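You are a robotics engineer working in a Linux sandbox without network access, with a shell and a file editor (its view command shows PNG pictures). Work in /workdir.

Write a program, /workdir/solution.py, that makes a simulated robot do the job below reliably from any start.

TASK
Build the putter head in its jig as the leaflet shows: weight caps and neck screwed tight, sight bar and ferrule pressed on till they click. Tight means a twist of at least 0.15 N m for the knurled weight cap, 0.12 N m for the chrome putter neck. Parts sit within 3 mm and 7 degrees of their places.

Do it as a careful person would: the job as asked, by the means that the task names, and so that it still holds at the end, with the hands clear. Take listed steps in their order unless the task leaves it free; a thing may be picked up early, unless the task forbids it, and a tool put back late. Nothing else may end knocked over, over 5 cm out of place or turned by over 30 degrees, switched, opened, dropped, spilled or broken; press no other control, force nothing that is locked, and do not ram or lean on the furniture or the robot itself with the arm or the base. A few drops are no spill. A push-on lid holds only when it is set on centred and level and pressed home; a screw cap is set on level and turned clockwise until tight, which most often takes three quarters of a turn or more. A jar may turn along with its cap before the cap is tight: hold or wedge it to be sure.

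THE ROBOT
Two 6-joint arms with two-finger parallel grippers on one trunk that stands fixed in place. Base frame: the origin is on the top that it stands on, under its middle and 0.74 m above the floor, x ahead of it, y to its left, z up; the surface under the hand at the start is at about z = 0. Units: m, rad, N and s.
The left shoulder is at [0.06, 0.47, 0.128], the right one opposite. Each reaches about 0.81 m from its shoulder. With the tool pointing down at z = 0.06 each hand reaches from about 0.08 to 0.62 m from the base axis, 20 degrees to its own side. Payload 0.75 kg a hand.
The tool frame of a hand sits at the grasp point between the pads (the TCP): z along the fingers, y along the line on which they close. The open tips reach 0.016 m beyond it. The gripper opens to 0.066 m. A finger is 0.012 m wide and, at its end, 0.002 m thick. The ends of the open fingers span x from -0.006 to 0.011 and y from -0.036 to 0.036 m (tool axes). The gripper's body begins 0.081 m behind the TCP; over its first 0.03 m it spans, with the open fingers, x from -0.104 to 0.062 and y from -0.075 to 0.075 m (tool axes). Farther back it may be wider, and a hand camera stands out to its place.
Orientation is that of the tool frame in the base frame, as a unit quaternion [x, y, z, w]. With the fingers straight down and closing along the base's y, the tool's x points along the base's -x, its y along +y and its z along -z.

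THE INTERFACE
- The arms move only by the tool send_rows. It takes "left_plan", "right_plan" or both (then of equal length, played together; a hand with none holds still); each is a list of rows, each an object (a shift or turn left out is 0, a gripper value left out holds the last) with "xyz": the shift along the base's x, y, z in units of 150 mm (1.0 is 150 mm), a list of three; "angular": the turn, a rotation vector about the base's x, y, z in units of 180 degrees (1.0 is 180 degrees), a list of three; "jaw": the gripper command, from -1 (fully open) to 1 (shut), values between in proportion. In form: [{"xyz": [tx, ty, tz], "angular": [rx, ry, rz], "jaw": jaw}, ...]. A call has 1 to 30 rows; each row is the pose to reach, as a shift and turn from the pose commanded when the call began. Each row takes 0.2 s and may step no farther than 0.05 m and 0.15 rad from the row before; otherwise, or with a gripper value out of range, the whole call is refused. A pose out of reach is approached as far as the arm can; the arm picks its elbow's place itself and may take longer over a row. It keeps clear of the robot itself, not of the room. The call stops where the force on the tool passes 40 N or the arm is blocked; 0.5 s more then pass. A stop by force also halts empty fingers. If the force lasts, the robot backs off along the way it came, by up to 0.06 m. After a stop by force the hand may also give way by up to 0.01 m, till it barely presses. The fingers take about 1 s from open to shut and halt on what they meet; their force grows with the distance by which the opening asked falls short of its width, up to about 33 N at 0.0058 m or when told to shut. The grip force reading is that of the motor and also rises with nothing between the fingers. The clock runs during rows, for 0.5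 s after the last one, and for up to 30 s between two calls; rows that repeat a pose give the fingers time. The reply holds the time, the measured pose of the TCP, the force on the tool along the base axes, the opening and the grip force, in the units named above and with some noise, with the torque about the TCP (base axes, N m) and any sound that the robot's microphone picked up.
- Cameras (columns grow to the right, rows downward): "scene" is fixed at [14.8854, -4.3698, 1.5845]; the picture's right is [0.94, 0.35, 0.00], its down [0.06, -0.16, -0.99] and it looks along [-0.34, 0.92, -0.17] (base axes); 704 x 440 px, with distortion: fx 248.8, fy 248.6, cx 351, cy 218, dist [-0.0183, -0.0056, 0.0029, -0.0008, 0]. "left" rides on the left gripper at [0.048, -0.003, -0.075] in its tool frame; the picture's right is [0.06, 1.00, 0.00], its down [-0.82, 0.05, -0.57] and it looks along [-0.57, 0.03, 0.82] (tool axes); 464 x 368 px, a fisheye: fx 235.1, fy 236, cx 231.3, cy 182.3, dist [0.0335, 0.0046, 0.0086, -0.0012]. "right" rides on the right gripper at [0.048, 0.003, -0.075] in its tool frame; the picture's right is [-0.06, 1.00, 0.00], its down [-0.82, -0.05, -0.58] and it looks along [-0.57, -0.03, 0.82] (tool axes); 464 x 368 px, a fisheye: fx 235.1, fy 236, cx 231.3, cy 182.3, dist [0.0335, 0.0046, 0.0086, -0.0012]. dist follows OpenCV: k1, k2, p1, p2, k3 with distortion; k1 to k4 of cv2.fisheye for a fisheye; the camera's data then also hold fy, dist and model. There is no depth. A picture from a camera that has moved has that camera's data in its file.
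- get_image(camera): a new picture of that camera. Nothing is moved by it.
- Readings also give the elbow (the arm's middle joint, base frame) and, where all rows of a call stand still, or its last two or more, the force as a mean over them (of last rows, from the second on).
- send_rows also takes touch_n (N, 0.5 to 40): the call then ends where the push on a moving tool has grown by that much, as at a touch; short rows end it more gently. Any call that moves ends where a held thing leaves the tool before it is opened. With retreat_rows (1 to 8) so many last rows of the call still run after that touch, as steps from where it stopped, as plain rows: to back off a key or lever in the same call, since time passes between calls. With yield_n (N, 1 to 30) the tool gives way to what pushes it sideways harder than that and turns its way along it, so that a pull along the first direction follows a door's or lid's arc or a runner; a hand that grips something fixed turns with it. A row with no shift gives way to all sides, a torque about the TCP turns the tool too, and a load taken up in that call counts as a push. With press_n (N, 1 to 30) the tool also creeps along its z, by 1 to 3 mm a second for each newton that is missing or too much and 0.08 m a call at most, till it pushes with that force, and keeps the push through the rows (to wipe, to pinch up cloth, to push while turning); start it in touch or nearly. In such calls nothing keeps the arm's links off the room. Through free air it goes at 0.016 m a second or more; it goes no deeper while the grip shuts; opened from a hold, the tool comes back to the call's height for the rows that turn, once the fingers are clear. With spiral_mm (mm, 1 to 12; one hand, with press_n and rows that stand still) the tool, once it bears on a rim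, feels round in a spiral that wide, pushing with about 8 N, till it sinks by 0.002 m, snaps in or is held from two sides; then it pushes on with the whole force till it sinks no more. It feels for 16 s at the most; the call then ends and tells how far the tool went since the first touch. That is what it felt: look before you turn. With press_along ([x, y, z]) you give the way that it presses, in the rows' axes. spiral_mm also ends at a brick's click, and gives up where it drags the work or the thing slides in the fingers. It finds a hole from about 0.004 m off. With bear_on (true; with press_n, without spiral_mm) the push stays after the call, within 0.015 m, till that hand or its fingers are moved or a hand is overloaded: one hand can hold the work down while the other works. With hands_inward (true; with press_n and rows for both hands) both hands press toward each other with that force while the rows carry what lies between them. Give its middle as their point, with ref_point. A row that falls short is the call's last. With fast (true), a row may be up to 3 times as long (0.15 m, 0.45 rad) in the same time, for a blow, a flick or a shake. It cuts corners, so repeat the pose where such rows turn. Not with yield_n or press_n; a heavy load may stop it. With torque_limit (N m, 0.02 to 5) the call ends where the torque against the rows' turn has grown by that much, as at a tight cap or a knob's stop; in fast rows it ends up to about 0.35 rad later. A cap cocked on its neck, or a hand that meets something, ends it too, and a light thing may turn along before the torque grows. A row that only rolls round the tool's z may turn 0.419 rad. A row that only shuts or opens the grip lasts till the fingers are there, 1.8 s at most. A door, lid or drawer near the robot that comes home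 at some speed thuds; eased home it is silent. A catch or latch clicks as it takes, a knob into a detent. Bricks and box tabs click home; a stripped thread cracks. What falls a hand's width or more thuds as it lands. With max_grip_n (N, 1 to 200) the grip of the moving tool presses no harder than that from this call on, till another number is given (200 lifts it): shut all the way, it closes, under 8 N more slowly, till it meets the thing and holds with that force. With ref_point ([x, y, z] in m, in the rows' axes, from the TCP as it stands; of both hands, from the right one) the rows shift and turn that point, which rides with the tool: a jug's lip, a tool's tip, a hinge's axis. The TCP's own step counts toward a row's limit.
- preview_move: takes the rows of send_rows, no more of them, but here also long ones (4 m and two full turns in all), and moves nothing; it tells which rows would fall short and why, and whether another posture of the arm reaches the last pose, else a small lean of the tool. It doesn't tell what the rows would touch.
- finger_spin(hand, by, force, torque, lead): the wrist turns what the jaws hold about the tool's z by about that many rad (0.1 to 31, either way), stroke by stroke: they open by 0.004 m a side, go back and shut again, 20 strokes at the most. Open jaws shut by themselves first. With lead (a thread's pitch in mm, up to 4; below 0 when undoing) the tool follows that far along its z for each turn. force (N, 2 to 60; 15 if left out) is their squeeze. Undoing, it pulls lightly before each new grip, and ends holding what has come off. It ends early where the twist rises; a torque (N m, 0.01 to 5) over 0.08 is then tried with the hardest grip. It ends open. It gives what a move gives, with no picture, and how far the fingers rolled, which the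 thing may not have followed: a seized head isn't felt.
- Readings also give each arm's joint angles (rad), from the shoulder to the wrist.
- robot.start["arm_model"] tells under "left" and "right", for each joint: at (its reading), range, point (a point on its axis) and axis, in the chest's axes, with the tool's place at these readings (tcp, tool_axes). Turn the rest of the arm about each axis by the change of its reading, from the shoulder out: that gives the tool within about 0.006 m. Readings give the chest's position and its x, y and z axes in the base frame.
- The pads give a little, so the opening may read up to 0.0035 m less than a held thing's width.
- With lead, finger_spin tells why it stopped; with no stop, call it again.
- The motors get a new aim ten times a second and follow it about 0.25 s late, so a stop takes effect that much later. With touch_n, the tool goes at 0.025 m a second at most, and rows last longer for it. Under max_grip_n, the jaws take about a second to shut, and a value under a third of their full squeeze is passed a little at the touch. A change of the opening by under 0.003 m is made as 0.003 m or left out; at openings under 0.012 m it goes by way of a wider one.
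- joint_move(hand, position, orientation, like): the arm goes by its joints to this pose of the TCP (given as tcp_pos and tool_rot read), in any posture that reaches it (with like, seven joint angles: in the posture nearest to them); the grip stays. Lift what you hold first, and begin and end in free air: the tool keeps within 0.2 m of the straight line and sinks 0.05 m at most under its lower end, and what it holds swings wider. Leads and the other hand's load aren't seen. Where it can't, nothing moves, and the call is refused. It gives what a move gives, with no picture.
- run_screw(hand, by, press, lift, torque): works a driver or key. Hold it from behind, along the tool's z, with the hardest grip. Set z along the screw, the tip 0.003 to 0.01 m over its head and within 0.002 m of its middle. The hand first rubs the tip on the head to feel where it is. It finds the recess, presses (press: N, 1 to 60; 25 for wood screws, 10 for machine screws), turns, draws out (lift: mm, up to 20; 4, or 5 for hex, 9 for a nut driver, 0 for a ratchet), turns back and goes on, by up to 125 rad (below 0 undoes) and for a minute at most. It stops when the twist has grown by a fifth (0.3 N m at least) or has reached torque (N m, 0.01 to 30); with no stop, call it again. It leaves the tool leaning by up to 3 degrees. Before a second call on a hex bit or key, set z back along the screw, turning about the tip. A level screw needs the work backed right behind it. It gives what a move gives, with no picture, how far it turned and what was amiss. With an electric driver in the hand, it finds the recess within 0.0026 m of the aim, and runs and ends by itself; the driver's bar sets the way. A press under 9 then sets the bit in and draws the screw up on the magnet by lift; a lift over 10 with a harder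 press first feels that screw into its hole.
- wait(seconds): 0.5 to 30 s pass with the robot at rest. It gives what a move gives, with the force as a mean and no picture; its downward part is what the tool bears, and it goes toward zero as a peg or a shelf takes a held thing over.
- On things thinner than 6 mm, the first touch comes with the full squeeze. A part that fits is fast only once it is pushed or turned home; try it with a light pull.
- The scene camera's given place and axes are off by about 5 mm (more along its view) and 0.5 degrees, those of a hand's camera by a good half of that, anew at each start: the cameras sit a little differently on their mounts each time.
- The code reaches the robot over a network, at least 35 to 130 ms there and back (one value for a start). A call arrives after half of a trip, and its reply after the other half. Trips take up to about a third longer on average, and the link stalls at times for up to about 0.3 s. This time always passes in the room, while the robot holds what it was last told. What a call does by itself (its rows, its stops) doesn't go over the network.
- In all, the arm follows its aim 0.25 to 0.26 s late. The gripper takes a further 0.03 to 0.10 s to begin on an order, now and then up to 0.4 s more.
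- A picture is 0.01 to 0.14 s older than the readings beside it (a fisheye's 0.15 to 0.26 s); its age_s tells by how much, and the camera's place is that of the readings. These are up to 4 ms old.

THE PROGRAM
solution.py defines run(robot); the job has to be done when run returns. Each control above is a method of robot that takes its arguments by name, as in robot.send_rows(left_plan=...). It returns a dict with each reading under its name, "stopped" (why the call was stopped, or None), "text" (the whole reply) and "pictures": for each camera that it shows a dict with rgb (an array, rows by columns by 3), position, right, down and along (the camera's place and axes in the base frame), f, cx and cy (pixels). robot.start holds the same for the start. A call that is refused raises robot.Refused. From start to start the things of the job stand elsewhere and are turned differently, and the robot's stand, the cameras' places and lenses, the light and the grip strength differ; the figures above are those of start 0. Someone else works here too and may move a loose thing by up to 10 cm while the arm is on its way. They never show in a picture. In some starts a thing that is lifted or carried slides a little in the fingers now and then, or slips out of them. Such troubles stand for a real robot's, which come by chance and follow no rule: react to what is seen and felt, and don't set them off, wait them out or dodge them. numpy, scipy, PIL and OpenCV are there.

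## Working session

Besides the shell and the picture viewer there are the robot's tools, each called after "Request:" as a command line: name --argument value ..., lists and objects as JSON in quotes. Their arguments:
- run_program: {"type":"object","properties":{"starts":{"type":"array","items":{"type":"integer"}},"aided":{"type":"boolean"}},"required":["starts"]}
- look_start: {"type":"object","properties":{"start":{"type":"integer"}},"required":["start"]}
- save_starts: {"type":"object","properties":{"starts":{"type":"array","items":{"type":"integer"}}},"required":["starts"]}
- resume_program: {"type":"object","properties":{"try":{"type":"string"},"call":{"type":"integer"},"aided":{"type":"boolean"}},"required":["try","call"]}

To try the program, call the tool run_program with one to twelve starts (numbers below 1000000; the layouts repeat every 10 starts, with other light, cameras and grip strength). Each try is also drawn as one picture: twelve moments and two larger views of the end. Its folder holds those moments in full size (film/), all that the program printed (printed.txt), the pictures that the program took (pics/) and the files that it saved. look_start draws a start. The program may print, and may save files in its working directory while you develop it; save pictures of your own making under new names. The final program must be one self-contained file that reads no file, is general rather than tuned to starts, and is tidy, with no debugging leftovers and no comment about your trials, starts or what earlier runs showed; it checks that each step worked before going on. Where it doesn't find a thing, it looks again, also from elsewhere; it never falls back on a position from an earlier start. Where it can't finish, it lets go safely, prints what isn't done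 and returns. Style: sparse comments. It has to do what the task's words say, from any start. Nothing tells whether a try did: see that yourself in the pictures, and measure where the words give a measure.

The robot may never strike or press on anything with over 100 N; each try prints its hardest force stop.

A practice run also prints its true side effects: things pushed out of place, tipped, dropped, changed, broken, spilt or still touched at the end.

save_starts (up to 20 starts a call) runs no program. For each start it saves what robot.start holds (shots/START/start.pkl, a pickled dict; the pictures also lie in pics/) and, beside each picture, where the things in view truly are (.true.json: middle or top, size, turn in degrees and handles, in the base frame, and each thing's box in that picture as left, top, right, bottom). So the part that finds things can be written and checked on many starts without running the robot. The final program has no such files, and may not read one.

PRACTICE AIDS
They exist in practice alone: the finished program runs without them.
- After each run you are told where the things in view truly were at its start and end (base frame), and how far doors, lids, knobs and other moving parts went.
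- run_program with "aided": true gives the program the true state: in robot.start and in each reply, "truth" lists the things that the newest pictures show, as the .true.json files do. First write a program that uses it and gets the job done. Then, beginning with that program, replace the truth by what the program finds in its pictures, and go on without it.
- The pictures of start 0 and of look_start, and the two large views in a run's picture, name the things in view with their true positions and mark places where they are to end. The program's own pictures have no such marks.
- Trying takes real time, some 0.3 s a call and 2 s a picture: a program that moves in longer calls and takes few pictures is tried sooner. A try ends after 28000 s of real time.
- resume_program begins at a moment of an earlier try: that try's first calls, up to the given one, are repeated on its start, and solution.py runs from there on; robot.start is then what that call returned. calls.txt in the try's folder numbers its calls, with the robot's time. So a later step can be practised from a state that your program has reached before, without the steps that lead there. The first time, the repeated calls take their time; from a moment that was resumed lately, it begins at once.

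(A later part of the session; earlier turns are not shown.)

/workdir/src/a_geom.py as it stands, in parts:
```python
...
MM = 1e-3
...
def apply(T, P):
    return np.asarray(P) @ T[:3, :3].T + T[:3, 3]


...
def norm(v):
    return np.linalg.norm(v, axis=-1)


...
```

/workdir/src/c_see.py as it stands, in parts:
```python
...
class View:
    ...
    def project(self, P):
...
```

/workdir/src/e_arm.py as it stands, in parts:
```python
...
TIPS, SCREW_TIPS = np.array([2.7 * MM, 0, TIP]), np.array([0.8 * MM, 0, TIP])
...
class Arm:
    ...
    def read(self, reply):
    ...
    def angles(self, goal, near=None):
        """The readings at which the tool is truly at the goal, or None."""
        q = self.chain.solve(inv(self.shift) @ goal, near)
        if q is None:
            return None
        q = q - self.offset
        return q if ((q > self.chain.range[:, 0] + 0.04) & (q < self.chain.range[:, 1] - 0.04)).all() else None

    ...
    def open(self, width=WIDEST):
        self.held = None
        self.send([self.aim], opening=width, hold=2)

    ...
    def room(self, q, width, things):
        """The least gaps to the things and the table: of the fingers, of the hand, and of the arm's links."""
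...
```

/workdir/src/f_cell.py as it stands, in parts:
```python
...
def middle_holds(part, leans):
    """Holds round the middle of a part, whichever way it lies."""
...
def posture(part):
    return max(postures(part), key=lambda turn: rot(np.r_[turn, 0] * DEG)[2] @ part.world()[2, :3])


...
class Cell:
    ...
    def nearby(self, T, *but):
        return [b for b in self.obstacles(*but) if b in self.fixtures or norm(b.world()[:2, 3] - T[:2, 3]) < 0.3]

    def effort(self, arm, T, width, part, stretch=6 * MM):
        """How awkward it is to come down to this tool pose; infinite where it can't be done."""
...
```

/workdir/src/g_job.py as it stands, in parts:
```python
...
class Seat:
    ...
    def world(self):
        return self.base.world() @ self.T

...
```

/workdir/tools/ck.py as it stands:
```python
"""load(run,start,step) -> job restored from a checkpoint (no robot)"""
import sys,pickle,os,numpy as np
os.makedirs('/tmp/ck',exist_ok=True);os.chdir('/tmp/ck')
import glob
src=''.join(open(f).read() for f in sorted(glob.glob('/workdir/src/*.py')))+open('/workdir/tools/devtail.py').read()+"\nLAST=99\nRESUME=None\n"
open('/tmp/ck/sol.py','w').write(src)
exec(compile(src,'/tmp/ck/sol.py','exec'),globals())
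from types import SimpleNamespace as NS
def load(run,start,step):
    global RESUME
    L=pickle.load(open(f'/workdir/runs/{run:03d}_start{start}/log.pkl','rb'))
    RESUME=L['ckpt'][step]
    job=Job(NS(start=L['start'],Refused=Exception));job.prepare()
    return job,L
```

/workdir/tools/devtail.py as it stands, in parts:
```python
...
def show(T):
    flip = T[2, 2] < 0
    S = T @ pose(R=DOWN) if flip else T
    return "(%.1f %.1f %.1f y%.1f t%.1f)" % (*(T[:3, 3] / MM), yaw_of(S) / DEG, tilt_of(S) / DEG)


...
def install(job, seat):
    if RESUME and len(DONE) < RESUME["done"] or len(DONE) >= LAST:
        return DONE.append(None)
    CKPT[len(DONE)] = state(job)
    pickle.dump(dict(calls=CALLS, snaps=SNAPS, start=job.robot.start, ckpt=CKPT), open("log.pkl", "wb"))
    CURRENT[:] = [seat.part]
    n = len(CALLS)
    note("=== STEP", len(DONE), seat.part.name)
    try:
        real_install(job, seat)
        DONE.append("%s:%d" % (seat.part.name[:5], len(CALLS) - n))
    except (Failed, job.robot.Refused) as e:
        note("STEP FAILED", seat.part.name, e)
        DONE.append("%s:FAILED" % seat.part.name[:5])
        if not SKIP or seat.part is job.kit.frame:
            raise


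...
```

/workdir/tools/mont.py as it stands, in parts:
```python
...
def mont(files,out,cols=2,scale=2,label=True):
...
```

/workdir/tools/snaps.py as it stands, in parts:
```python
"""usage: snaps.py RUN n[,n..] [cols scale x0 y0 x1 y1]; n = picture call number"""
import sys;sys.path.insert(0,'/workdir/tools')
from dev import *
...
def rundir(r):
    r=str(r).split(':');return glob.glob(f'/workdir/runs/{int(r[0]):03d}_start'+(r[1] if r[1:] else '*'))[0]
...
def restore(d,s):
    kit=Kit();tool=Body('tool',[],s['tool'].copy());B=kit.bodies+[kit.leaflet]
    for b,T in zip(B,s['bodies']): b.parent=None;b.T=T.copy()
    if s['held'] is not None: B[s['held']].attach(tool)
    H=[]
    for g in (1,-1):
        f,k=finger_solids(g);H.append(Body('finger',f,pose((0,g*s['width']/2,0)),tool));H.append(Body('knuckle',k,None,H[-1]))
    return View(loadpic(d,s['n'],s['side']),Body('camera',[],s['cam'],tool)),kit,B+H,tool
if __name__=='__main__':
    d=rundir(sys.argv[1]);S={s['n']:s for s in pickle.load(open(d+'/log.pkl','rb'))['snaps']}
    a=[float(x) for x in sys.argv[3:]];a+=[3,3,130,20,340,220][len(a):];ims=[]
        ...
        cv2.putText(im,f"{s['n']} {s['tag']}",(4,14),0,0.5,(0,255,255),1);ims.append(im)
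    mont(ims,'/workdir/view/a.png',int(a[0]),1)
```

Request:
run_program --starts '[1,2,3,4]' --aided true

```text
start 1: the program ran to its end; ended at 3078 s after 1772 calls; force stops 1, the hardest at 41 N; side effects: none; picture: runs/014_start1/film.png
truly, at the start (base frame, m): black putter frame middle [0.248, 0.048, 0.018], turned -89.0 degrees; orange face insert middle [0.171, 0.206, 0.02], turned -99.0 degrees; blue damper block middle [0.382, -0.369, 0.015], turned -97.0 degrees; brass weight ring middle [0.267, -0.318, 0.012], turned -97.0 degrees; red weight ring middle [0.252, -0.437, 0.012], turned -97.0 degrees; brass weight ring middle [0.26, -0.378, 0.012], turned -97.0 degrees; red weight ring middle [0.244, -0.497, 0.012], turned -97.0 degrees; white crown plate middle [0.255, 0.193, 0.02], turned -99.0 degrees; knurled weight cap middle [0.327, -0.326, 0.014], turned -97.0 degrees; knurled weight cap middle [0.319, -0.386, 0.014], turned -97.0 degrees; red sight bar middle [0.368, -0.473, 0.013], turned -7.0 degrees; chrome putter neck middle [0.312, -0.445, 0.039], turned -97.0 degrees; black ferrule middle [0.304, -0.505, 0.016], turned -97.0 degrees; wooden peg board middle [0.313, -0.415, 0.008], turned -97.0 degrees; leaflet middle [0.584, -0.231, 0.133], turned -89.0 degrees; wooden plate rest middle [0.245, 0.194, 0.008], turned -99.0 degrees
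truly, at the end (base frame, m): black putter frame middle [0.285, -0.13, 0.032], turned -90.0 degrees; orange face insert middle [0.239, -0.13, 0.029], turned -90.0 degrees; blue damper block middle [0.457, -0.292, 0.005], turned 117.0 degrees; brass weight ring middle [0.317, -0.092, 0.022], turned -96.0 degrees; red weight ring middle [0.47, -0.283, 0.009], turned 62.0 degrees; brass weight ring middle [0.316, -0.169, 0.022], turned -11.0 degrees; red weight ring middle [0.317, -0.092, 0.03], turned -151.0 degrees; white crown plate middle [0.286, -0.13, 0.038], turned -89.0 degrees; knurled weight cap middle [0.317, -0.169, 0.04], turned -38.0 degrees; knurled weight cap middle [0.317, -0.091, 0.04], turned 125.0 degrees; red sight bar middle [0.296, -0.129, 0.045], turned -90.0 degrees; chrome putter neck middle [0.251, -0.175, 0.071], turned 169.0 degrees; black ferrule middle [0.25, -0.175, 0.089], turned -28.0 degrees; wooden peg board middle [0.315, -0.414, 0.008], turned -98.0 degrees; wooden plate rest middle [0.246, 0.194, 0.008], turned -99.0 degrees; leaflet middle [0.584, -0.231, 0.133], turned -89.0 degrees
frame:69 dampe:FAILED face :34 brass:57 brass:51 red r:201 red r:84 weigh:172 weigh:221 crown:128 sight:66 neck:350 ferru:FAILED calls 1772 pics 282 cpu 203

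start 2: the program ran to its end; ended at 2599 s after 1394 calls; force stops 2, the hardest at 40 N; side effects: none; picture: runs/014_start2/film.png
truly, at the start (base frame, m): black putter frame middle [0.178, 0.061, 0.018], turned -97.0 degrees; orange face insert middle [0.115, 0.194, 0.02], turned -63.0 degrees; blue damper block middle [0.334, -0.345, 0.015], turned -77.0 degrees; brass weight ring middle [0.209, -0.339, 0.012], turned -77.0 degrees; red weight ring middle [0.236, -0.455, 0.012], turned -77.0 degrees; brass weight ring middle [0.222, -0.397, 0.012], turned -77.0 degrees; red weight ring middle [0.25, -0.514, 0.012], turned -77.0 degrees; white crown plate middle [0.191, 0.232, 0.02], turned -63.0 degrees; knurled weight cap middle [0.267, -0.325, 0.014], turned -77.0 degrees; knurled weight cap middle [0.281, -0.383, 0.014], turned -77.0 degrees; red sight bar middle [0.357, -0.448, 0.013], turned 13.0 degrees; chrome putter neck middle [0.294, -0.442, 0.039], turned -77.0 degrees; black ferrule middle [0.308, -0.5, 0.016], turned -77.0 degrees; wooden peg board middle [0.285, -0.413, 0.008], turned -77.0 degrees; leaflet middle [0.519, -0.218, 0.133], turned -88.0 degrees; wooden plate rest middle [0.182, 0.228, 0.008], turned -63.0 degrees
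truly, at the end (base frame, m): black putter frame middle [0.235, -0.13, 0.032], turned -90.0 degrees; orange face insert middle [0.189, -0.13, 0.029], turned -90.0 degrees; blue damper block middle [0.018, -0.305, 0.007], turned 5.0 degrees; brass weight ring middle [0.267, -0.091, 0.022], turned -97.0 degrees; red weight ring middle [0.267, -0.091, 0.03], turned -42.0 degrees; brass weight ring middle [0.266, -0.169, 0.022], turned -40.0 degrees; red weight ring middle [0.267, -0.17, 0.03], turned 9.0 degrees; white crown plate middle [0.236, -0.131, 0.038], turned -90.0 degrees; knurled weight cap middle [0.267, -0.169, 0.04], turned -54.0 degrees; knurled weight cap middle [0.049, -0.223, 0.006], turned -105.0 degrees; red sight bar middle [0.246, -0.131, 0.045], turned 91.0 degrees; chrome putter neck middle [0.277, -0.435, 0.015], turned 10.0 degrees; black ferrule middle [0.2, -0.176, 0.048], turned -30.0 degrees; wooden peg board middle [0.286, -0.414, 0.008], turned -77.0 degrees; leaflet middle [0.519, -0.218, 0.133], turned -88.0 degrees; wooden plate rest middle [0.183, 0.228, 0.008], turned -64.0 degrees
frame:105 dampe:FAILED face :41 brass:57 brass:53 red r:55 red r:57 weigh:213 weigh:FAILED crown:122 sight:70 neck:FAILED ferru:FAILED calls 1394 pics 283 cpu 249

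start 3: the program ran to its end; ended at 2104 s after 1140 calls; force stops 0; side effects: none; picture: runs/014_start3/film.png
truly, at the start (base frame, m): black putter frame middle [0.318, 0.06, 0.018], turned -94.0 degrees; orange face insert middle [0.104, 0.215, 0.02], turned -87.0 degrees; blue damper block middle [0.376, -0.306, 0.015], turned -90.0 degrees; brass weight ring middle [0.256, -0.271, 0.012], turned -90.0 degrees; red weight ring middle [0.257, -0.391, 0.012], turned -90.0 degrees; brass weight ring middle [0.257, -0.331, 0.012], turned -90.0 degrees; red weight ring middle [0.257, -0.451, 0.012], turned -90.0 degrees; white crown plate middle [0.189, 0.22, 0.02], turned -87.0 degrees; knurled weight cap middle [0.316, -0.271, 0.014], turned -90.0 degrees; knurled weight cap middle [0.317, -0.331, 0.014], turned -90.0 degrees; red sight bar middle [0.377, -0.411, 0.013], turned 0.0 degrees; chrome putter neck middle [0.317, -0.391, 0.039], turned -90.0 degrees; black ferrule middle [0.317, -0.451, 0.016], turned -90.0 degrees; wooden peg board middle [0.314, -0.361, 0.008], turned -90.0 degrees; leaflet middle [0.55, -0.131, 0.133], turned -96.0 degrees; wooden plate rest middle [0.179, 0.22, 0.008], turned -87.0 degrees
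truly, at the end (base frame, m): black putter frame middle [0.285, -0.13, 0.032], turned -90.0 degrees; orange face insert middle [0.239, -0.129, 0.029], turned -90.0 degrees; blue damper block middle [0.25, -0.13, 0.027], turned -90.0 degrees; red weight ring middle [0.317, -0.091, 0.03], turned 171.0 degrees; brass weight ring middle [0.317, -0.169, 0.022], turned -175.0 degrees; red weight ring middle [0.317, -0.169, 0.03], turned 138.0 degrees; white crown plate middle [0.287, -0.129, 0.038], turned -90.0 degrees; knurled weight cap middle [0.104, -0.18, 0.011], turned -34.0 degrees; knurled weight cap middle [0.317, -0.091, 0.04], turned -45.0 degrees; red sight bar middle [0.36, -0.299, 0.013], turned 138.0 degrees; chrome putter neck middle [0.285, -0.238, 0.031], turned -25.0 degrees; black ferrule middle [0.426, -0.286, 0.008], turned 170.0 degrees; wooden peg board middle [0.315, -0.362, 0.008], turned -90.0 degrees; wooden plate rest middle [0.179, 0.22, 0.008], turned -87.0 degrees
frame:49 dampe:72 face :32 brass:81 brass:74 red r:96 red r:88 weigh:FAILED weigh:169 crown:81 sight:FAILED neck:FAILED ferru:FAILED calls 1140 pics 193 cpu 165

start 4: the program ran to its end; ended at 2076 s after 1223 calls; force stops 0; side effects: none; picture: runs/014_start4/film.png
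truly, at the start (base frame, m): black putter frame middle [0.303, 0.06, 0.018], turned -89.0 degrees; orange face insert middle [0.122, 0.216, 0.02], turned -89.0 degrees; blue damper block middle [0.309, -0.32, 0.015], turned -88.0 degrees; brass weight ring middle [0.188, -0.289, 0.012], turned -88.0 degrees; red weight ring middle [0.192, -0.409, 0.012], turned -88.0 degrees; brass weight ring middle [0.19, -0.349, 0.012], turned -88.0 degrees; red weight ring middle [0.194, -0.469, 0.012], turned -88.0 degrees; white crown plate middle [0.207, 0.217, 0.02], turned -89.0 degrees; knurled weight cap middle [0.248, -0.287, 0.014], turned -88.0 degrees; knurled weight cap middle [0.25, -0.347, 0.014], turned -88.0 degrees; red sight bar middle [0.313, -0.425, 0.013], turned 2.0 degrees; chrome putter neck middle [0.252, -0.407, 0.039], turned -88.0 degrees; black ferrule middle [0.254, -0.467, 0.016], turned -88.0 degrees; leaflet middle [0.543, -0.048, 0.133], turned -86.0 degrees; wooden peg board middle [0.248, -0.377, 0.008], turned -88.0 degrees; wooden plate rest middle [0.197, 0.217, 0.008], turned -89.0 degrees
truly, at the end (base frame, m): black putter frame middle [0.285, -0.13, 0.032], turned -90.0 degrees; orange face insert middle [0.239, -0.131, 0.029], turned -90.0 degrees; brass weight ring middle [0.3, -0.115, 0.026], turned 170.0 degrees; red weight ring middle [0.316, -0.091, 0.022], turned -13.0 degrees; brass weight ring middle [0.316, -0.169, 0.022], turned -38.0 degrees; red weight ring middle [0.316, -0.169, 0.03], turned -5.0 degrees; white crown plate middle [0.285, -0.13, 0.042], turned -90.0 degrees; knurled weight cap middle [0.284, -0.244, 0.011], turned 1.0 degrees; knurled weight cap middle [0.062, -0.202, 0.011], turned -26.0 degrees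; red sight bar middle [0.289, -0.098, 0.027], turned 76.0 degrees; chrome putter neck middle [0.268, -0.172, 0.035], turned -7.0 degrees; black ferrule middle [0.047, -0.348, 0.006], turned 63.0 degrees; wooden peg board middle [0.25, -0.376, 0.008], turned -88.0 degrees; wooden plate rest middle [0.198, 0.217, 0.008], turned -89.0 degrees
frame:72 dampe:78 face :31 brass:77 brass:FAILED red r:51 red r:77 weigh:FAILED weigh:FAILED crown:434 sight:FAILED neck:FAILED ferru:FAILED calls 1223 pics 189 cpu 213
```

```bash
cd /workdir; cat > tools/dig.py <<'EOF'
"""dig.py RUN:START [step ...]: digest of drops and troubles"""
import sys,re,glob
r,s=sys.argv[1].split(':');steps=[int(a) for a in sys.argv[2:]]
step=-1;n=0;last=''
for l in open(glob.glob(f'/workdir/runs/{int(r):03d}_start{s}/notes.txt')[0]):
    l=l.rstrip()
    m=re.search(r'=== STEP (\d+)',l)
    if m: step=int(m[1]);n=0
    if steps and step not in steps: continue
    body=l.split(' ',1)[-1]
    if m: print(l)
    elif body.startswith('DROP'): print(' '.join(l.split()[:3]))
    elif body.startswith('find'): last=l.split()[0]+' find '+re.sub(r'^find \D+','',body);last=re.sub(r' \(-?[\d.]+ -?[\d.]+ -?[\d.]+ y-?[\d.]+',' (',last)
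    elif 'truth find' in l: print(last,re.sub(r'.*true \[','[',l.replace('est-true [','err ')).replace('  ',' '))
    elif body.startswith('plan'):
        t=re.search(r'(\(.*?\)) (\w+) lean (\S+) w (\S+) (\w+) \((\S+) (\S+) .*?\) \((\S+) (\S+)',body)
        if t[5]=='False': print(l.split()[0],'plan',t[1],t[2],'lean',t[3],'w',t[4],'to',t[8],t[9])
    elif body.startswith('TROUBLE') and 'purpose' not in l:
        n+=1
        if n<=5: print(l.split()[0],'T',re.sub(r'.*?(Lost|Failed|Refused)',r'\1',l)[:90])
    elif 'STEP FAILED' in l or 'Error' in l: print(l[:120])
EOF
python3 tools/dig.py 14:1; python3 tools/dig.py 14:2
```

```text
#3 === STEP 0 frame
#26 DROP plain
#35 find 0.54 (0, 0) ( t0.0) [258. 34. 18.] yaw -89.0 tilt 0, err 2.8 0.4 -0.9]
#72 === STEP 1 damper
#86 DROP tumbled
#96 find 0.71 (90, 0) ( t90.0) [ 459. -291.  5.] yaw 115.0 tilt 90, err 4.8 0.5 -0.2]
#96 T Failed('no arm reaches the damper and its place')
#99 T Failed('no arm reaches the damper and its place')
#102 T Failed('no arm reaches the damper and its place')
#105 STEP FAILED damper no arm reaches the damper and its place
#105 === STEP 2 face insert
#139 === STEP 3 brass ring
#156 DROP tumbled
#167 find 0.60 (0, 0) ( t0.0) [ 267. -319.  12.] yaw -97.0 tilt 0, err 49.2 69.4 -8. ]
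#196 === STEP 4 brass ring
#210 DROP plain
#219 find 0.65 (0, 0) ( t0.0) [ 315. -242.  4.] yaw -41.0 tilt 0, err 4.3 2.3 0. ]
#247 === STEP 5 red ring
#262 DROP tumbled
#273 find 0.71 (90, 0) ( t90.0) [ 285. -400.  20.] yaw 110.0 tilt 90, err 4.3 0.8 0.7]
#273 plan (90, 0) right lean 0 w 8.05 to 180.0 62.7
#300 find 0.12 (90, 0) ( t90.0) [182. 57. 12.] yaw -93.0 tilt 90, err -6.9 132.  16.7]
#306 find 0.57 (90, 0) ( t90.0) [182. 57. 12.] yaw -93.0 tilt 90, err 2.6 1.2 0.7]
#306 plan (90, 0) right lean 0 w 8.05 to 101.4 -237.7
#320 T Lost("the fingers don't get round the red ring")
#330 find 0.18 (90, 0) ( t83.8) [182. 57. 12.] yaw -93.0 tilt 90, err -5.4 130.7 16.4]
#336 find 0.37 (90, 0) ( t90.0) [182. 57. 12.] yaw -93.0 tilt 90, err 2.5 1.1 0.7]
#336 plan (90, 0) right lean 0 w 25.50 to 98.7 -177.7
#365 find 0.74 (90, 0) ( t90.0) [ 98. -182.  12.] yaw 30.0 tilt 90, err 1.4 -0.3 0.7]
#365 plan (90, 0) right lean -40 w 25.50 to 435.1 131.5
#399 find 0.72 (0, 0) ( t0.0) [442. 141.  4.] yaw -142.0 tilt 180, err 1.9 2.4 0. ]
#399 plan (0, 0) left lean 0 w 26.00 to 261.4 37.7
#448 === STEP 6 red ring
#461 DROP tumbled
#471 find 0.27 (90, 0) ( t81.3) [ 317. -169.  30.] yaw 157.0 tilt 180, err 0.3 20.5 1.3]
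#471 plan (90, 0) right lean -40 w 25.50 to 435.1 131.5
#475 T Lost("the red ring isn't where it was")
#483 find 0.29 (0, 0) ( t0.0) [ 317. -169.  30.] yaw 157.0 tilt 180, err 4.8 6.3 -8. ]
#483 plan (0, 0) right lean 0 w 25.50 to 140.0 -117.3
#532 === STEP 7 weight cap
#548 DROP tumbled
#558 find 0.61 (0, 0) ( t0.0) [ 327. -273.  6.] yaw -67.0 tilt 0, err 3.5 0.2 -0.6]
#704 === STEP 8 weight cap
#718 DROP tumbled
#728 find 0.58 (180, 0) ( t0.0) [ 415. -126.  6.] yaw -174.0 tilt 180, err 3.3 2.7 -0.6]
#728 plan (180, 0) right lean -40 w 23.40 to 435.8 132.8
#758 find 0.28 (90, 0) ( t90.0) [437. 139. 11.] yaw -31.0 tilt 88, err 0.8 1.3 0.9]
#758 plan (90, 0) left lean -40 w 23.40 to 100.0 -231.7
#785 find 0.62 (0, 0) ( t0.0) [ 97. -243.  6.] yaw 157.0 tilt 0, err 3.5 1. -0.6]
#925 === STEP 9 crown plate
#925 plan (0, 0) left lean 0 w 34.00 to 191.7 60.0
#961 DROP plain
#970 find 0.75 (0, 0) ( t10.2) [255. -19. 11.] yaw -91.0 tilt 11, err 2.1 1.3 0.1]
#970 plan (0, 0) left lean 0 w 34.00 to 461.9 158.1
#996 plan (0, 0) left lean 0 w 34.00 to 191.7 60.0
#1053 === STEP 10 sight bar
#1067 DROP tumbled
#1077 find 0.82 (0, 0) ( t0.0) [ 367. -266.  5.] yaw -56.0 tilt 0, err 4.5 1.6 0.1]
#1119 === STEP 11 neck
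#1133 DROP tumbled
#1144 find 0.22 (0, 0) ( t0.0) [ 269. -250.  7.] yaw 113.0 tilt 93, err 21.5 15.7 23.8]
#1146 T Lost("the neck isn't where it was")
#1154 find 0.14 (0, 93.6) ( t89.8) [ 269. -250.  7.] yaw 113.0 tilt 93, err 31.7 87.9 41.3]
#1160 find 0.21 (0, 93.6) ( t86.4) [ 269. -250.  7.] yaw 113.0 tilt 93, err 9.1 0.4 -0.2]
#1167 find 0.34 (0, 93.6) ( t86.4) [ 269. -250.  7.] yaw 113.0 tilt 93, err 4.5 3.3 -0.2]
#1167 plan (0, 93.6) right lean -40 w 13.65 to 455.5 132.2
#1208 find 0.35 (0, 0) ( t0.0) [462. 135. 31.] yaw 10.0 tilt 0, err 1.3 2.8 -0.3]
#1208 plan (0, 0) left lean 0 w 16.00 to 280.4 19.3
#1262 T Failed('the right arm was stopped')
#1272 find 0.27 (0, 93.6) ( t72.6) [257. -43. 18.] yaw -26.0 tilt 70, err 2.5 1.5 -1.5]
#1272 plan (0, 93.6) right lean 48 w 13.65 to 80.0 -171.3
#1304 find 0.36 (0, 0) ( t0.0) [ 78. -160.  31.] yaw 145.0 tilt 0, err 3.  2. -0.2]
#1469 === STEP 12 ferrule
#1483 DROP tumbled
#1493 find 0.54 (90, 0) ( t90.0) [ 388. -418.  14.] yaw 84.0 tilt 90, err 4.7 0.4 0.6]
#1493 plan (90, 0) right lean 0 w 13.20 to 100.0 -177.3
#1522 find 0.60 (90, 0) ( t90.0) [ 97. -184.  6.] yaw -180.0 tilt 90, err 2.3 0.2 0.6]
#1522 plan (90, 0) right lean -40 w 13.20 to 435.8 152.8
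#1533 T Lost("the fingers don't get round the ferrule")
#1541 find 0.38 (90, 0) ( t90.0) [ 97. -184.  6.] yaw -180.0 tilt 90, err 3.9 1.8 0.6]
#1541 plan (90, 0) right lean -40 w 13.20 to 435.8 152.8
#1572 find 0.65 (0, 0) ( t0.0) [434. 160.  8.] yaw -55.0 tilt 177, err 2.1 2.7 -0.5]
#1572 plan (0, 0) left lean 0 w 14.00 to 281.4 17.7
#1648 T Failed("the ferrule isn't home")
#1651 plan (0, 0) right lean 0 w 14.00 to 160.0 -57.3
#1705 T Failed("the ferrule isn't home")
#1708 plan (0, 0) right lean 0 w 14.00 to 160.0 -57.3
#1768 T Failed("the ferrule isn't home")
#1771 STEP FAILED ferrule the ferrule isn't home
#3 === STEP 0 frame
#15 DROP plain
#27 find 0.52 (0, 0) ( t10.8) [226. -13. 30.] yaw -100.0 tilt 11, err 1.9 1. -1.2]
#27 plan (0, 0) left lean 0 w 13.40 to 361.9 118.1
#55 plan (0, 0) left lean 0 w 13.60 to 200.0 69.3
#108 === STEP 1 damper
#122 DROP tumbled
#161 T Failed('the damper is nowhere to be seen')
#179 find 0.66 (0, 0) ( t0.0) [ 18. -305.  7.] yaw 5.0 tilt 0, err 3.7 5.2 -0.4]
#182 T Failed('the right arm was stopped')
#188 T Failed('the right arm was stopped')
#194 T Failed('the right arm was stopped')
#197 STEP FAILED damper the right arm was stopped
#197 === STEP 2 face insert
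#238 === STEP 3 brass ring
#255 DROP tumbled
#265 find 0.69 (0, 0) ( t0.0) [ 233. -360.  12.] yaw -74.0 tilt 0, err 4.4 3.2 0. ]
#295 === STEP 4 brass ring
#308 DROP plain
#317 find 0.67 (0, 0) ( t0.0) [ 238. -288.  4.] yaw -62.0 tilt 0, err 5.1 2.5 0. ]
#348 === STEP 5 red ring
#365 DROP plain
#374 find 0.66 (0, 0) ( t0.0) [ 291. -390. 117.] yaw -41.0 tilt 0, err 114.6 -54.4 -113. ]
#403 === STEP 6 red ring
#415 DROP plain
#423 find 0.67 (0, 0) ( t0.0) [ 247. -439.  12.] yaw -73.0 tilt 0, err 4.1 3.1 0. ]
#460 === STEP 7 weight cap
#473 DROP plain
#482 find 0.62 (180, 0) ( t0.0) [ 275. -309.  14.] yaw -68.0 tilt 0, err 4.4 2.8 -0.6]
#482 plan (180, 0) right lean -40 w 23.40 to 351.5 95.1
#509 find 0.25 (90, 0) ( t90.0) [361. 96. 11.] yaw -61.0 tilt 88, err 2.3 3.2 0.9]
#509 plan (90, 0) left lean -40 w 23.40 to 100.0 -231.7
#536 find 0.70 (0, 0) ( t0.0) [ 97. -243.  6.] yaw -23.0 tilt 0, err 3.  1.5 -0.6]
#673 === STEP 8 weight cap
#687 DROP tumbled
#697 find 0.37 (90, 0) ( t90.0) [ 306. -366.  19.] yaw -36.0 tilt 88, err 3.3 3.2 0.9]
#697 plan (90, 0) right lean -44 w 23.40 to 353.4 96.2
#732 find 0.53 (180, 0) ( t0.0) [361. 98.  6.] yaw 53.0 tilt 0, err 1.9 2.4 -0.6]
#732 plan (180, 0) left lean -40 w 23.40 to 64.9 -191.5
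#759 find 0.32 (90, 0) ( t90.0) [ 56. -202.  11.] yaw 146.0 tilt 88, err 4.8 1.8 0.9]
#759 plan (90, 0) right lean -40 w 23.40 to 360.0 91.7
#790 find 0.45 (180, 0) ( t0.0) [361. 99.  6.] yaw 66.0 tilt 180, err 1.2 2.6 -0.6]
#790 plan (180, 0) left lean -40 w 23.40 to 64.9 -191.5
#819 find 0.36 (90, 0) ( t90.0) [ 55. -197.  11.] yaw -27.0 tilt 88, err 4.8 2.5 0.9]
#819 plan (90, 0) right lean -40 w 23.40 to 360.0 91.7
#825 T Lost("the weight cap isn't where it was")
#833 find 0.18 (90, 0) ( t90.0) [ 55. -197.  11.] yaw -27.0 tilt 88, err 4.6 3. 0.9]
#839 find 0.19 (90, 0) ( t90.0) [ 55. -197.  11.] yaw -27.0 tilt 88, err 2.3 3.2 0.9]
#844 find 0.33 (90, 0) ( t90.0) [ 55. -197.  11.] yaw -27.0 tilt 88, err 1.4 4.6 0.9]
#844 plan (90, 0) left lean 48 w 23.40 to 249.4 74.6
#871 find 0.60 (180, 0) ( t0.0) [238. 80.  6.] yaw -9.0 tilt 180, err 1.7 2.8 -0.6]
#871 plan (180, 0) left lean -40 w 23.40 to 64.9 -191.5
#898 find 0.21 (90, 0) ( t90.0) [ 55. -200.  11.] yaw -26.0 tilt 88, err 5.7 3.9 0.9]
#904 find 0.21 (90, 0) ( t90.0) [ 55. -200.  11.] yaw -26.0 tilt 88, err 2.5 3.9 0.9]
#909 find 0.25 (90, 0) ( t90.0) [ 55. -200.  11.] yaw -26.0 tilt 88, err 2.7 4.7 0.9]
#909 plan (90, 0) right lean -40 w 23.40 to 360.0 91.7
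#911 T Lost("the weight cap isn't where it was")
#919 find 0.14 (0, 0) ( t0.0) [ 55. -200.  11.] yaw -26.0 tilt 88, err 2.9 1.5 -5.6]
#925 find 0.16 (0, 0) ( t0.0) [ 55. -200.  11.] yaw -26.0 tilt 88, err 7.6 3. -5.6]
#930 find 0.26 (90, 0) ( t87.8) [ 267. -169.  40.] yaw -54.0 tilt 0, err -71.4 23.4 -13.8]
#930 T Failed('no arm reaches the weight cap and its place')
#933 T Failed('no arm reaches the weight cap and its place')
#936 T Failed('no arm reaches the weight cap and its place')
#939 STEP FAILED weight cap no arm reaches the weight cap and its place
#939 === STEP 9 crown plate
#939 plan (0, 0) left lean 0 w 34.00 to 200.1 46.3
#975 DROP plain
#984 find 0.79 (0, 0) ( t24.2) [236. -32. 19.] yaw -61.0 tilt 25, err 4.2 3.2 -0.6]
#984 plan (0, 0) right lean 0 w 34.00 to 60.0 -197.3
#1002 T Failed('the right arm was stopped')
#1015 find 0.19 (0, 0) ( t0.0) [ 61. -184.  12.] yaw -3.0 tilt 10, err 0.1 -3. -7.8]
#1021 find 0.36 (0, 0) ( t0.0) [ 61. -184.  12.] yaw -3.0 tilt 10, err 0.4 4.6 -7.8]
#1061 === STEP 10 sight bar
#1079 DROP tumbled
#1090 find 0.77 (0, 0) ( t0.0) [ 413. -395.  5.] yaw -7.0 tilt 0, err 3.6 3.3 0.1]
#1131 === STEP 11 neck
#1144 DROP tumbled
#1155 find 0.20 (0, 93.6) ( t86.4) [ 277. -435.  15.] yaw 10.0 tilt 93, err 18.6 5.7 -0.2]
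#1161 find 0.35 (0, 93.6) ( t82.9) [ 277. -435.  15.] yaw 10.0 tilt 93, err 4.8 1.8 -0.4]
#1161 T Failed('no arm reaches the neck and its place')
#1164 T Failed('no arm reaches the neck and its place')
#1167 T Failed('no arm reaches the neck and its place')
#1170 STEP FAILED neck no arm reaches the neck and its place
#1170 === STEP 12 ferrule
#1185 DROP plain
#1194 find 0.64 (0, 0) ( t0.0) [ 323. -353.  16.] yaw -56.0 tilt 0, err 3.6 2.5 -0.5]
#1241 T Failed("the ferrule isn't home")
#1244 plan (0, 0) right lean 0 w 14.00 to 180.0 22.7
#1246 T Lost("the ferrule isn't where it was")
#1254 find 0.72 (0, 0) ( t0.0) [ 200. -176.  48.] yaw -30.0 tilt 0, err 3.8 3.7 -0.5]
#1270 T Lost("the ferrule isn't seen in its place")
#1278 find 0.72 (0, 0) ( t0.0) [ 200. -176.  48.] yaw -30.0 tilt 0, err 4.  3.4 -0.5]
#1294 T Lost("the ferrule isn't seen in its place")
#1302 find 0.71 (0, 0) ( t0.0) [ 200. -176.  48.] yaw -30.0 tilt 0, err 4.  3.4 -0.5]
#1319 T Lost("the ferrule isn't seen in its place")
#1327 find 0.68 (0, 0) ( t0.0) [ 200. -176.  48.] yaw -30.0 tilt 0, err 3.9 3.5 -0.5]
#1343 plan (0, 0) right lean 0 w 14.00 to 180.0 22.7
#1353 find 0.70 (0, 0) ( t0.0) [ 200. -176.  48.] yaw -30.0 tilt 0, err 3.8 3.3 -0.5]
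#1375 find 0.71 (0, 0) ( t0.0) [ 200. -176.  48.] yaw -30.0 tilt 0, err 3.9 3.3 -0.5]
#1392 STEP FAILED ferrule the ferrule isn't home
```

```bash
cd /workdir; cat > tools/crops.py <<'EOF'
"""crops.py key size scale cols RUN:START:n ... : raw crops round the true place of a part"""
import sys;sys.path.insert(0,'/workdir/tools')
from snaps import *
key,size,scale,cols=sys.argv[1],int(sys.argv[2]),int(sys.argv[3]),int(sys.argv[4]);ims=[];L={}
for a in sys.argv[5:]:
    f=a.split(':');d=rundir(f[0]+':'+f[1])
    if d not in L: L[d]=pickle.load(open(d+'/log.pkl','rb'))['snaps']
    s=[s for s in L[d] if s['n']==int(f[2])][-1];v,kit,scene,tool=restore(d,s)
    k=f[3] if len(f)>3 else key
    c=[t for t in s['truth'] if k in t['name']];aim=apply(s['tool'],TIPS)
    t=min(c,key=lambda t:norm(np.array(t['centre'])-aim))
    uv=v.project(np.array(t['centre'])+[0.003,0.002,0]).astype(int)
    im=np.pad(((v.rgb/255)**0.7*255).astype(np.uint8),((size,size),(size,size),(0,0)))[uv[1]+size//2:uv[1]+size//2+size,uv[0]+size//2:uv[0]+size//2+size,::-1]
    im=cv2.resize(im,None,fx=scale,fy=scale,interpolation=cv2.INTER_CUBIC);cv2.putText(im,f"{a} t{t['tilt']}",(4,14),0,0.5,(0,255,255),1);ims.append(im)
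mont(ims,'/workdir/view/a.png',cols,1)
EOF
grep -E "truth (locate|find|over) ferrule" runs/014_start1/notes.txt | cut -c1-120 | head -24 | awk '{print $1,$3,$(NF-5),$(NF-4)}' | tr '\n' ';'; grep -E "truth (locate|find|over) weight" runs/014_start2/notes.txt | head -40 | sed -E 's/truth ([a-z]+).*tilt ([0-9]+).*/\1 \2/' | tr '\n' ';'
```

```text
#1472 locate tilt 0,;#1474 locate tilt 0,;#1479 locate tilt 1,;#1493 find 84.0 tilt;#1496 locate 84.0 tilt;#1498 locate 84.0 tilt;#1508 locate 84.0 tilt;#1522 find -180.0 tilt;#1525 locate -180.0 tilt;#1527 locate yaw -180.0;#1541 find -180.0 tilt;#1544 locate yaw -180.0;#1546 locate yaw -180.0;#1555 locate yaw 176.0;#1572 find 177, est-true;#1575 locate tilt 177,;#1577 locate tilt 177,;#1588 locate tilt 180,;#1602 locate tilt 180,;#1604 locate tilt 180,;#1612 locate tilt 179,;#1616 over -83.0 tilt;#1618 over -83.0 tilt;#1620 over -83.0 tilt;#462   locate 0;#464   locate 0;#470   locate 0;#482   find 0;#485   locate 0;#487   locate 0;#491   locate 0;#509   find 88;#511   locate 88;#513   locate 88;#518   locate 88;#536   find 0;#538   locate 0;#540   locate 0;#549   locate 0;#553   over 0;#555   over 1;#557   over 1;#676   locate 0;#678   locate 0;#683   locate 0;#697   find 88;#701   locate 88;#703   locate 88;#714   locate 88;#732   find 0;#734   locate 0;#736   locate 0;#741   locate 0;#759   find 88;#763   locate 88;#765   locate 88;#772   locate 89;#790   find 180;#793   locate 180;#795   locate 180;#800   locate 180;#819   find 88;#823   locate 88;#825   locate 88;
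```

```bash
cd /workdir; python3 tools/crops.py ferrule 64 4 6 14:1:1472 14:1:1474 14:1:1479 14:1:1493 14:1:1498 14:1:1508 14:1:1522 14:1:1527 14:1:1546 14:1:1572 14:1:1577 14:1:1588 14:2:464:cap 14:2:482:cap 14:2:487:cap 14:2:536:cap 14:2:732:cap 14:2:736:cap 14:2:790:cap 14:2:795:cap 14:2:509:cap 14:2:513:cap 14:2:697:cap 14:2:819:cap
```

```text
(no output)
```

View /workdir/view/a.png

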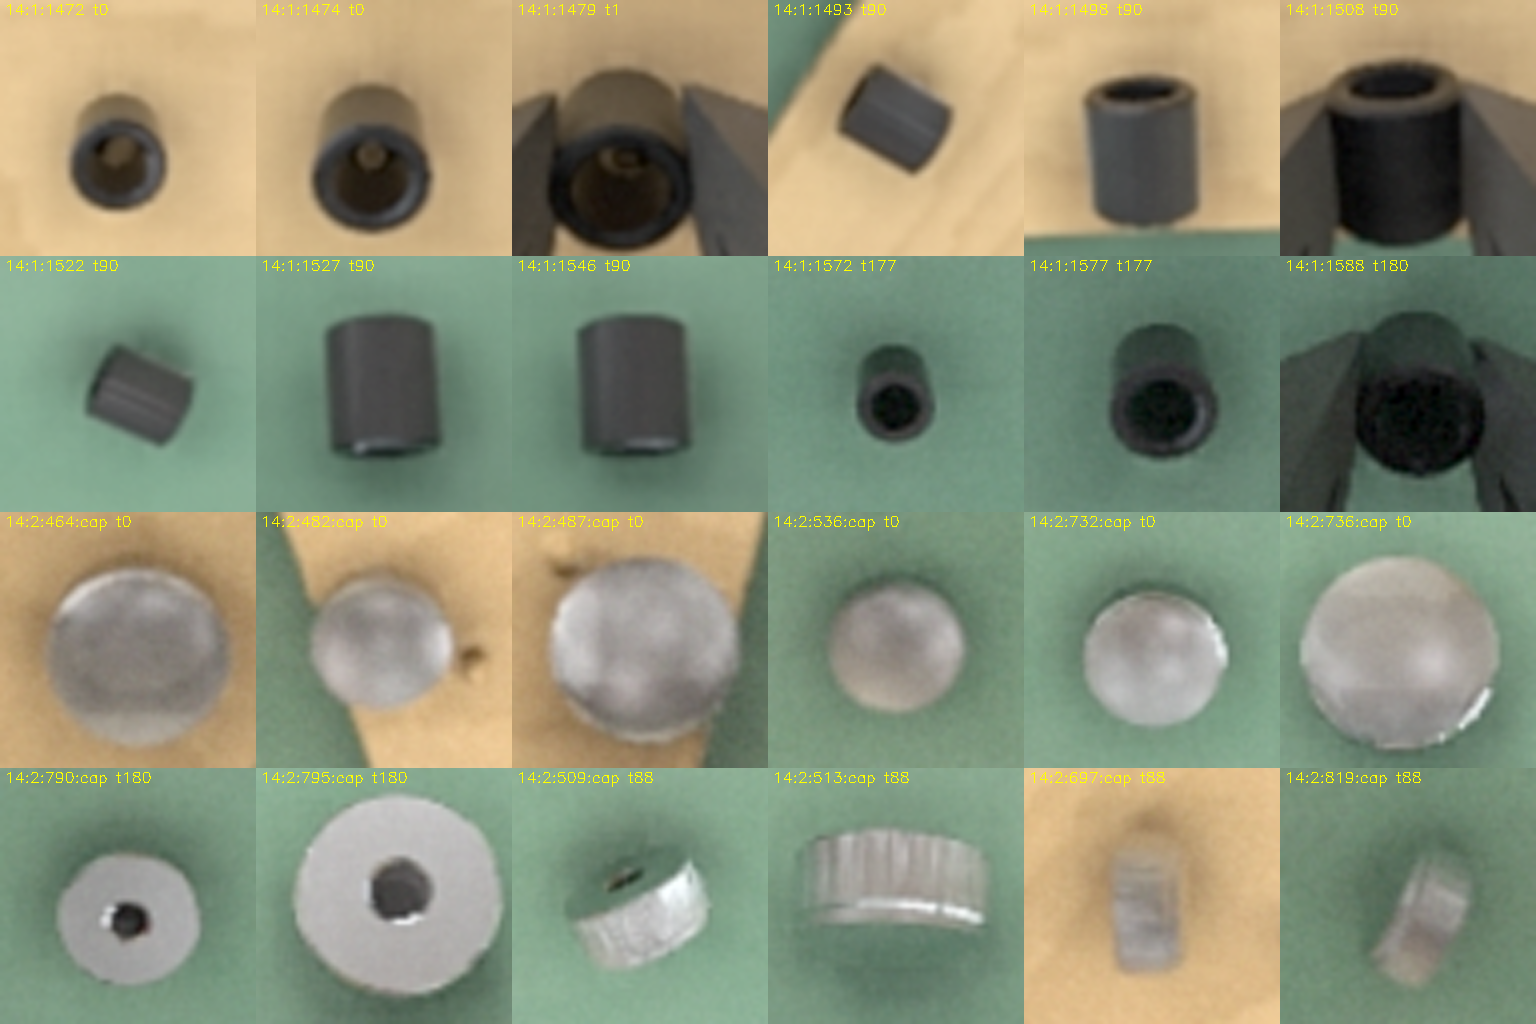

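```bash
cd /workdir; python3 tools/dig.py 14:3 7 10 11 12 | cut -c1-110 | awk '/STEP [0-9]/{n=0} n++<14';  python3 tools/dig.py 14:4 4 7 8 | cut -c1-110| awk '/STEP [0-9]/{n=0} n++<12'; sed -n '/STEP 12/,$p' runs/014_start1/notes.txt | grep -E "push|tamp|descended|PROUD|heard" | cut -c1-110 | head -12; python3 tools/crops.py neck 128 2 6 14:1:1144 14:1:1154 14:1:1160 14:1:1167 14:1:1208 14:1:1272 14:2:1155 14:2:1161 14:1:96:damper 14:1:471:red 14:1:483:red 14:1:1304
```

```text
#495 === STEP 7 weight cap
#508 DROP tumbled
#518 find 0.52 (0, 0) ( t0.0) [ 354. -282.  14.] yaw 114.0 tilt 180, err 1.1 2.9 -0.6]
#679 T Failed("the weight cap doesn't go into its place")
#694 T Lost("the weight cap isn't where it was")
#702 find 0.46 (180, 0) ( t0.0) [260. 16.  6.] yaw 138.0 tilt 180, err -0.6 0.3 -0.6]
#702 plan (180, 0) left lean -40 w 23.40 to 104.9 -171.5
#732 find 0.19 (0, 0) ( t0.0) [ 104. -180.  11.] yaw -34.0 tilt 88, err -127.8 138.  -5.6]
#738 find 0.30 (90, 0) ( t90.0) [ 104. -180.  11.] yaw -34.0 tilt 88, err 6.5 -3.2 0.9]
#738 plan (90, 0) right lean -44 w 23.40 to 353.4 76.2
#741 T Lost("the weight cap isn't where it was")
#749 find 0.29 (90, 0) ( t90.0) [ 104. -180.  11.] yaw -34.0 tilt 88, err 1. -0.5 0.9]
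#749 plan (90, 0) right lean -40 w 23.40 to 360.0 71.7
#751 T Lost("the weight cap isn't where it was")
#1040 === STEP 10 sight bar
#1055 DROP tumbled
#1065 find 0.58 (0, 180) ( t0.0) [ 360. -299.  13.] yaw 137.0 tilt 180, err 2.7 2.2 0.1]
#1065 T Failed('no arm reaches the sight bar and its place')
#1068 T Failed('no arm reaches the sight bar and its place')
#1071 T Failed('no arm reaches the sight bar and its place')
#1074 STEP FAILED sight bar no arm reaches the sight bar and its place
#1074 === STEP 11 neck
#1087 DROP plain
#1096 find 0.39 (0, 93.6) ( t86.4) [ 285. -238.  31.] yaw -25.0 tilt 0, err -26.9 82.8 -6.2]
#1096 T Failed('no arm reaches the neck and its place')
#1099 T Failed('no arm reaches the neck and its place')
#1102 T Failed('no arm reaches the neck and its place')
#1105 STEP FAILED neck no arm reaches the neck and its place
#1105 === STEP 12 ferrule
#1118 DROP tumbled
#1128 find 0.36 (90, 0) ( t90.0) [ 426. -286.  8.] yaw 170.0 tilt 0, err -120.5 141.3  16.6]
#1128 T Failed('no arm reaches the ferrule and its place')
#1131 T Failed('no arm reaches the ferrule and its place')
#1134 T Failed('no arm reaches the ferrule and its place')
#1137 STEP FAILED ferrule no arm reaches the ferrule and its place
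#262 === STEP 4 brass ring
#274 DROP plain
#283 find 0.41 (90, 0) ( t90.0) [ 302. -116.  28.] yaw -137.0 tilt 68, err 1.5 2.8 -2.2]
#283 plan (90, 0) right lean 0 w 25.50 to 221.4 62.3
#285 T Lost("the brass ring isn't where it was")
#293 find 0.39 (90, 0) ( t90.0) [ 302. -116.  28.] yaw -137.0 tilt 68, err 1.6 -4.6 -2.2]
#293 T Failed('no arm reaches the brass ring and its place')
#296 T Failed('no arm reaches the brass ring and its place')
#299 T Failed('no arm reaches the brass ring and its place')
#302 STEP FAILED brass ring no arm reaches the brass ring and its place
#430 === STEP 7 weight cap
#443 DROP plain
#452 find 0.28 (90, 0) ( t90.0) [ 284. -244.  11.] yaw 1.0 tilt 88, err 26.3 102.7 14. ]
#452 T Failed('no arm reaches the weight cap and its place')
#455 T Failed('no arm reaches the weight cap and its place')
#458 T Failed('no arm reaches the weight cap and its place')
#461 STEP FAILED weight cap no arm reaches the weight cap and its place
#461 === STEP 8 weight cap
#474 DROP tumbled
#484 find 0.45 (0, 0) ( t31.0) [ 344. -154.  24.] yaw -136.0 tilt 142, err 1.6 -0.7 0.1]
#484 plan (0, 0) right lean 0 w 24.00 to 140.0 -139.2
#499 T Lost('the fingers missed the weight cap')
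#507 find 0.20 (90, 0) ( t67.4) [ 427. -157.  11.] yaw 172.0 tilt 88, err -100.2  58.2  38.7]
#513 find 0.35 (90, 0) ( t90.0) [ 427. -157.  11.] yaw 172.0 tilt 88, err 2.5 -0.4 0.9]
#513 plan (90, 0) right lean 0 w 10.80 to 462.3 -378.6
#537 find 0.32 (90, 0) ( t90.0) [ 457. -379.  11.] yaw 23.0 tilt 88, err 1.4 -2.5 0.9]
#537 plan (90, 0) right lean -40 w 23.40 to 332.8 55.8
#563 find 0.50 (180, 0) ( t0.0) [341. 62.  6.] yaw -170.0 tilt 180, err 3.  0.2 -0.6]
#563 plan (180, 0) left lean -40 w 23.40 to 64.9 -191.5
#1628 descended ferrule -1.09 [2.  1.2 7.4]
#1629  push 14 -1.37 [ 4.   4.6 11.2] 11.90
#1630  push 20 -1.73 [ 1.8  4.1 16.9] 11.90
#1631  push 26 -2.48 [ 4.6  5.3 24.4] 11.90
#1640 tamp [-0.28 -0.07 -0.25 | 0.16 -0.10 -0.27] [ 0.6  1.9 10.2]
#1641  push 12 -0.15 [ 0.5  1.  12.3] 9.70
#1642  push 19 -0.15 [-0.2 -0.5 19.1] 9.70
#1643  push 26 -0.15 [ 0.4 -0.3 24.4] 9.70
#1644  push 33 -0.30 [ 1.7  2.1 35.3] 9.70
#1648 PROUD ferrule 0.61 [0.21 -0.51 -3.58 | 0.04 0.01 0.00]
#1688 descended ferrule -1.81 [1.7 0.5 2. ]
#1689  push 14 -2.94 [ 0.7  2.4 10. ] 12.10
```

View /workdir/view/a.png

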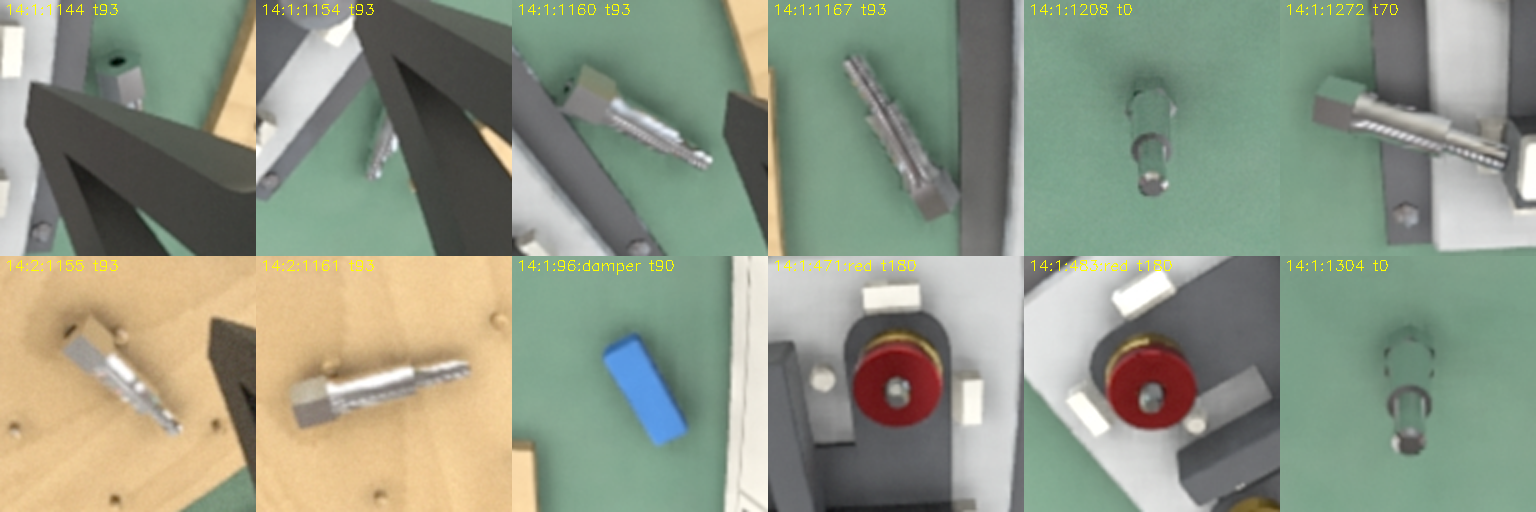

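```bash
cd /workdir; cat > /tmp/t2.py <<'EOF'
exec(open('/workdir/tools/ck.py').read())
for st,step,name in ((1,2,'damper'),(2,12,'neck'),(3,11,'bar')):
    job,L=load(14,st,step);part=getattr(job.kit,name);job.missing.discard(part)
    print(name,show(part.world()),posture(part),show(job.kit.leaflet.world()))
    arm=job.arms[0]
    for h in middle_holds(part,(0,-20,20))[:18:3]:
        T=part.world()@h.T;q=arm.angles(T)
        print(h.lean,round(h.width/MM,1),show(T),None if q is None else (arm.room(q,h.width+0.005,job.nearby(T,part))/MM,q[4:]),job.effort(arm,T,h.width,part))
EOF
python3 /tmp/t2.py
```

```text
damper (457.4 -293.5 4.8 y115.2 t90.0) (90, 0) (591.6 -230.3 0.0 y-90.1 t0.0)
0 39.6 (466.3 -289.4 18.0 y25.2 t0.0) (array([  2.3 , -25.13,  90.73]), array([ 1.06, -0.08])) inf
-20 39.6 (470.2 -287.5 16.2 y25.2 t20.0) (array([-27.27, -65.59,  26.24]), array([ 1.55, -0.07])) inf
20 39.6 (462.0 -291.4 18.1 y25.2 t20.0) (array([  0.77,  19.81, 108.3 ]), array([ 0.55, -0.1 ])) 1.477378877315184
0 13.1 (462.7 -288.1 18.0 y115.2 t0.0) (array([ 2.3 , -1.21, 93.98]), array([ 1.05, -1.64])) 4.392119888896861
-20 13.1 (460.8 -284.2 16.2 y115.2 t20.0) (array([  0.81,  13.11, 108.5 ]), array([ 1.11, -1.28])) 2.385617198577208
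20 13.1 (464.6 -292.3 18.1 y115.2 t20.0) (array([  0.77, -19.8 ,  60.86]), array([ 1.13, -2.  ])) inf
neck (312.2 -429.9 18.4 y141.1 t82.9) (0, 93.6) (521.0 -213.4 0.0 y-88.6 t0.0)
0 13.6 (277.8 -424.1 23.7 y-178.2 t45.0) (array([-3.66,  8.43, 82.45]), array([ 1.22, -1.89])) inf
-20 13.6 (273.7 -425.6 22.1 y-169.9 t50.4) (array([-3.46, -2.95, 83.1 ]), array([ 1.1 , -1.55])) inf
20 13.6 (282.5 -423.8 24.1 y173.5 t46.2) (array([-3.93, 10.19, 83.1 ]), array([ 1.4 , -2.11])) inf
0 13.6 (283.2 -423.8 24.1 y1.8 t45.0) (array([-3.67,  8.23, 82.82]), array([1.22, 1.24])) inf
-20 13.6 (287.7 -424.7 23.2 y-6.5 t46.2) (array([-3.95,  7.93, 83.1 ]), array([1.4 , 1.02])) inf
20 13.6 (278.6 -424.0 23.8 y10.1 t50.4) (array([-3.45,  1.28, 83.1 ]), array([1.1 , 1.58])) inf
bar (362.7 -296.8 18.2 y-42.0 t0.0) (0, 180) (550.1 -127.4 -0.0 y-96.5 t0.0)
0 10.0 (360.9 -298.8 26.2 y-132.0 t0.0) (array([  2.1 ,  33.75, 108.6 ]), array([0.91, 2.86])) inf
-20 10.0 (358.0 -302.1 24.5 y-132.0 t20.0) (array([  0.61,   3.77, 106.34]), array([0.49, 2.53])) 4.818759859741355
20 10.0 (364.0 -295.4 26.4 y-132.0 t20.0) (array([ 0.57, 17.05, 90.29]), array([1.32, 2.96])) inf
0 53.8 (364.7 -298.6 26.2 y-42.0 t0.0) (array([  2.1 ,  17.53, 108.6 ]), array([0.92, 1.28])) 1.4934623524129966
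-20 53.8 (368.0 -301.5 24.5 y-42.0 t20.0) (array([ 0.61,  6.73, 71.27]), array([1.12, 0.91])) 3.218205265646004
20 53.8 (361.3 -295.5 26.4 y-42.0 t20.0) (array([  0.57,  38.95, 108.2 ]), array([0.87, 1.81])) 1.9248654430979566
```

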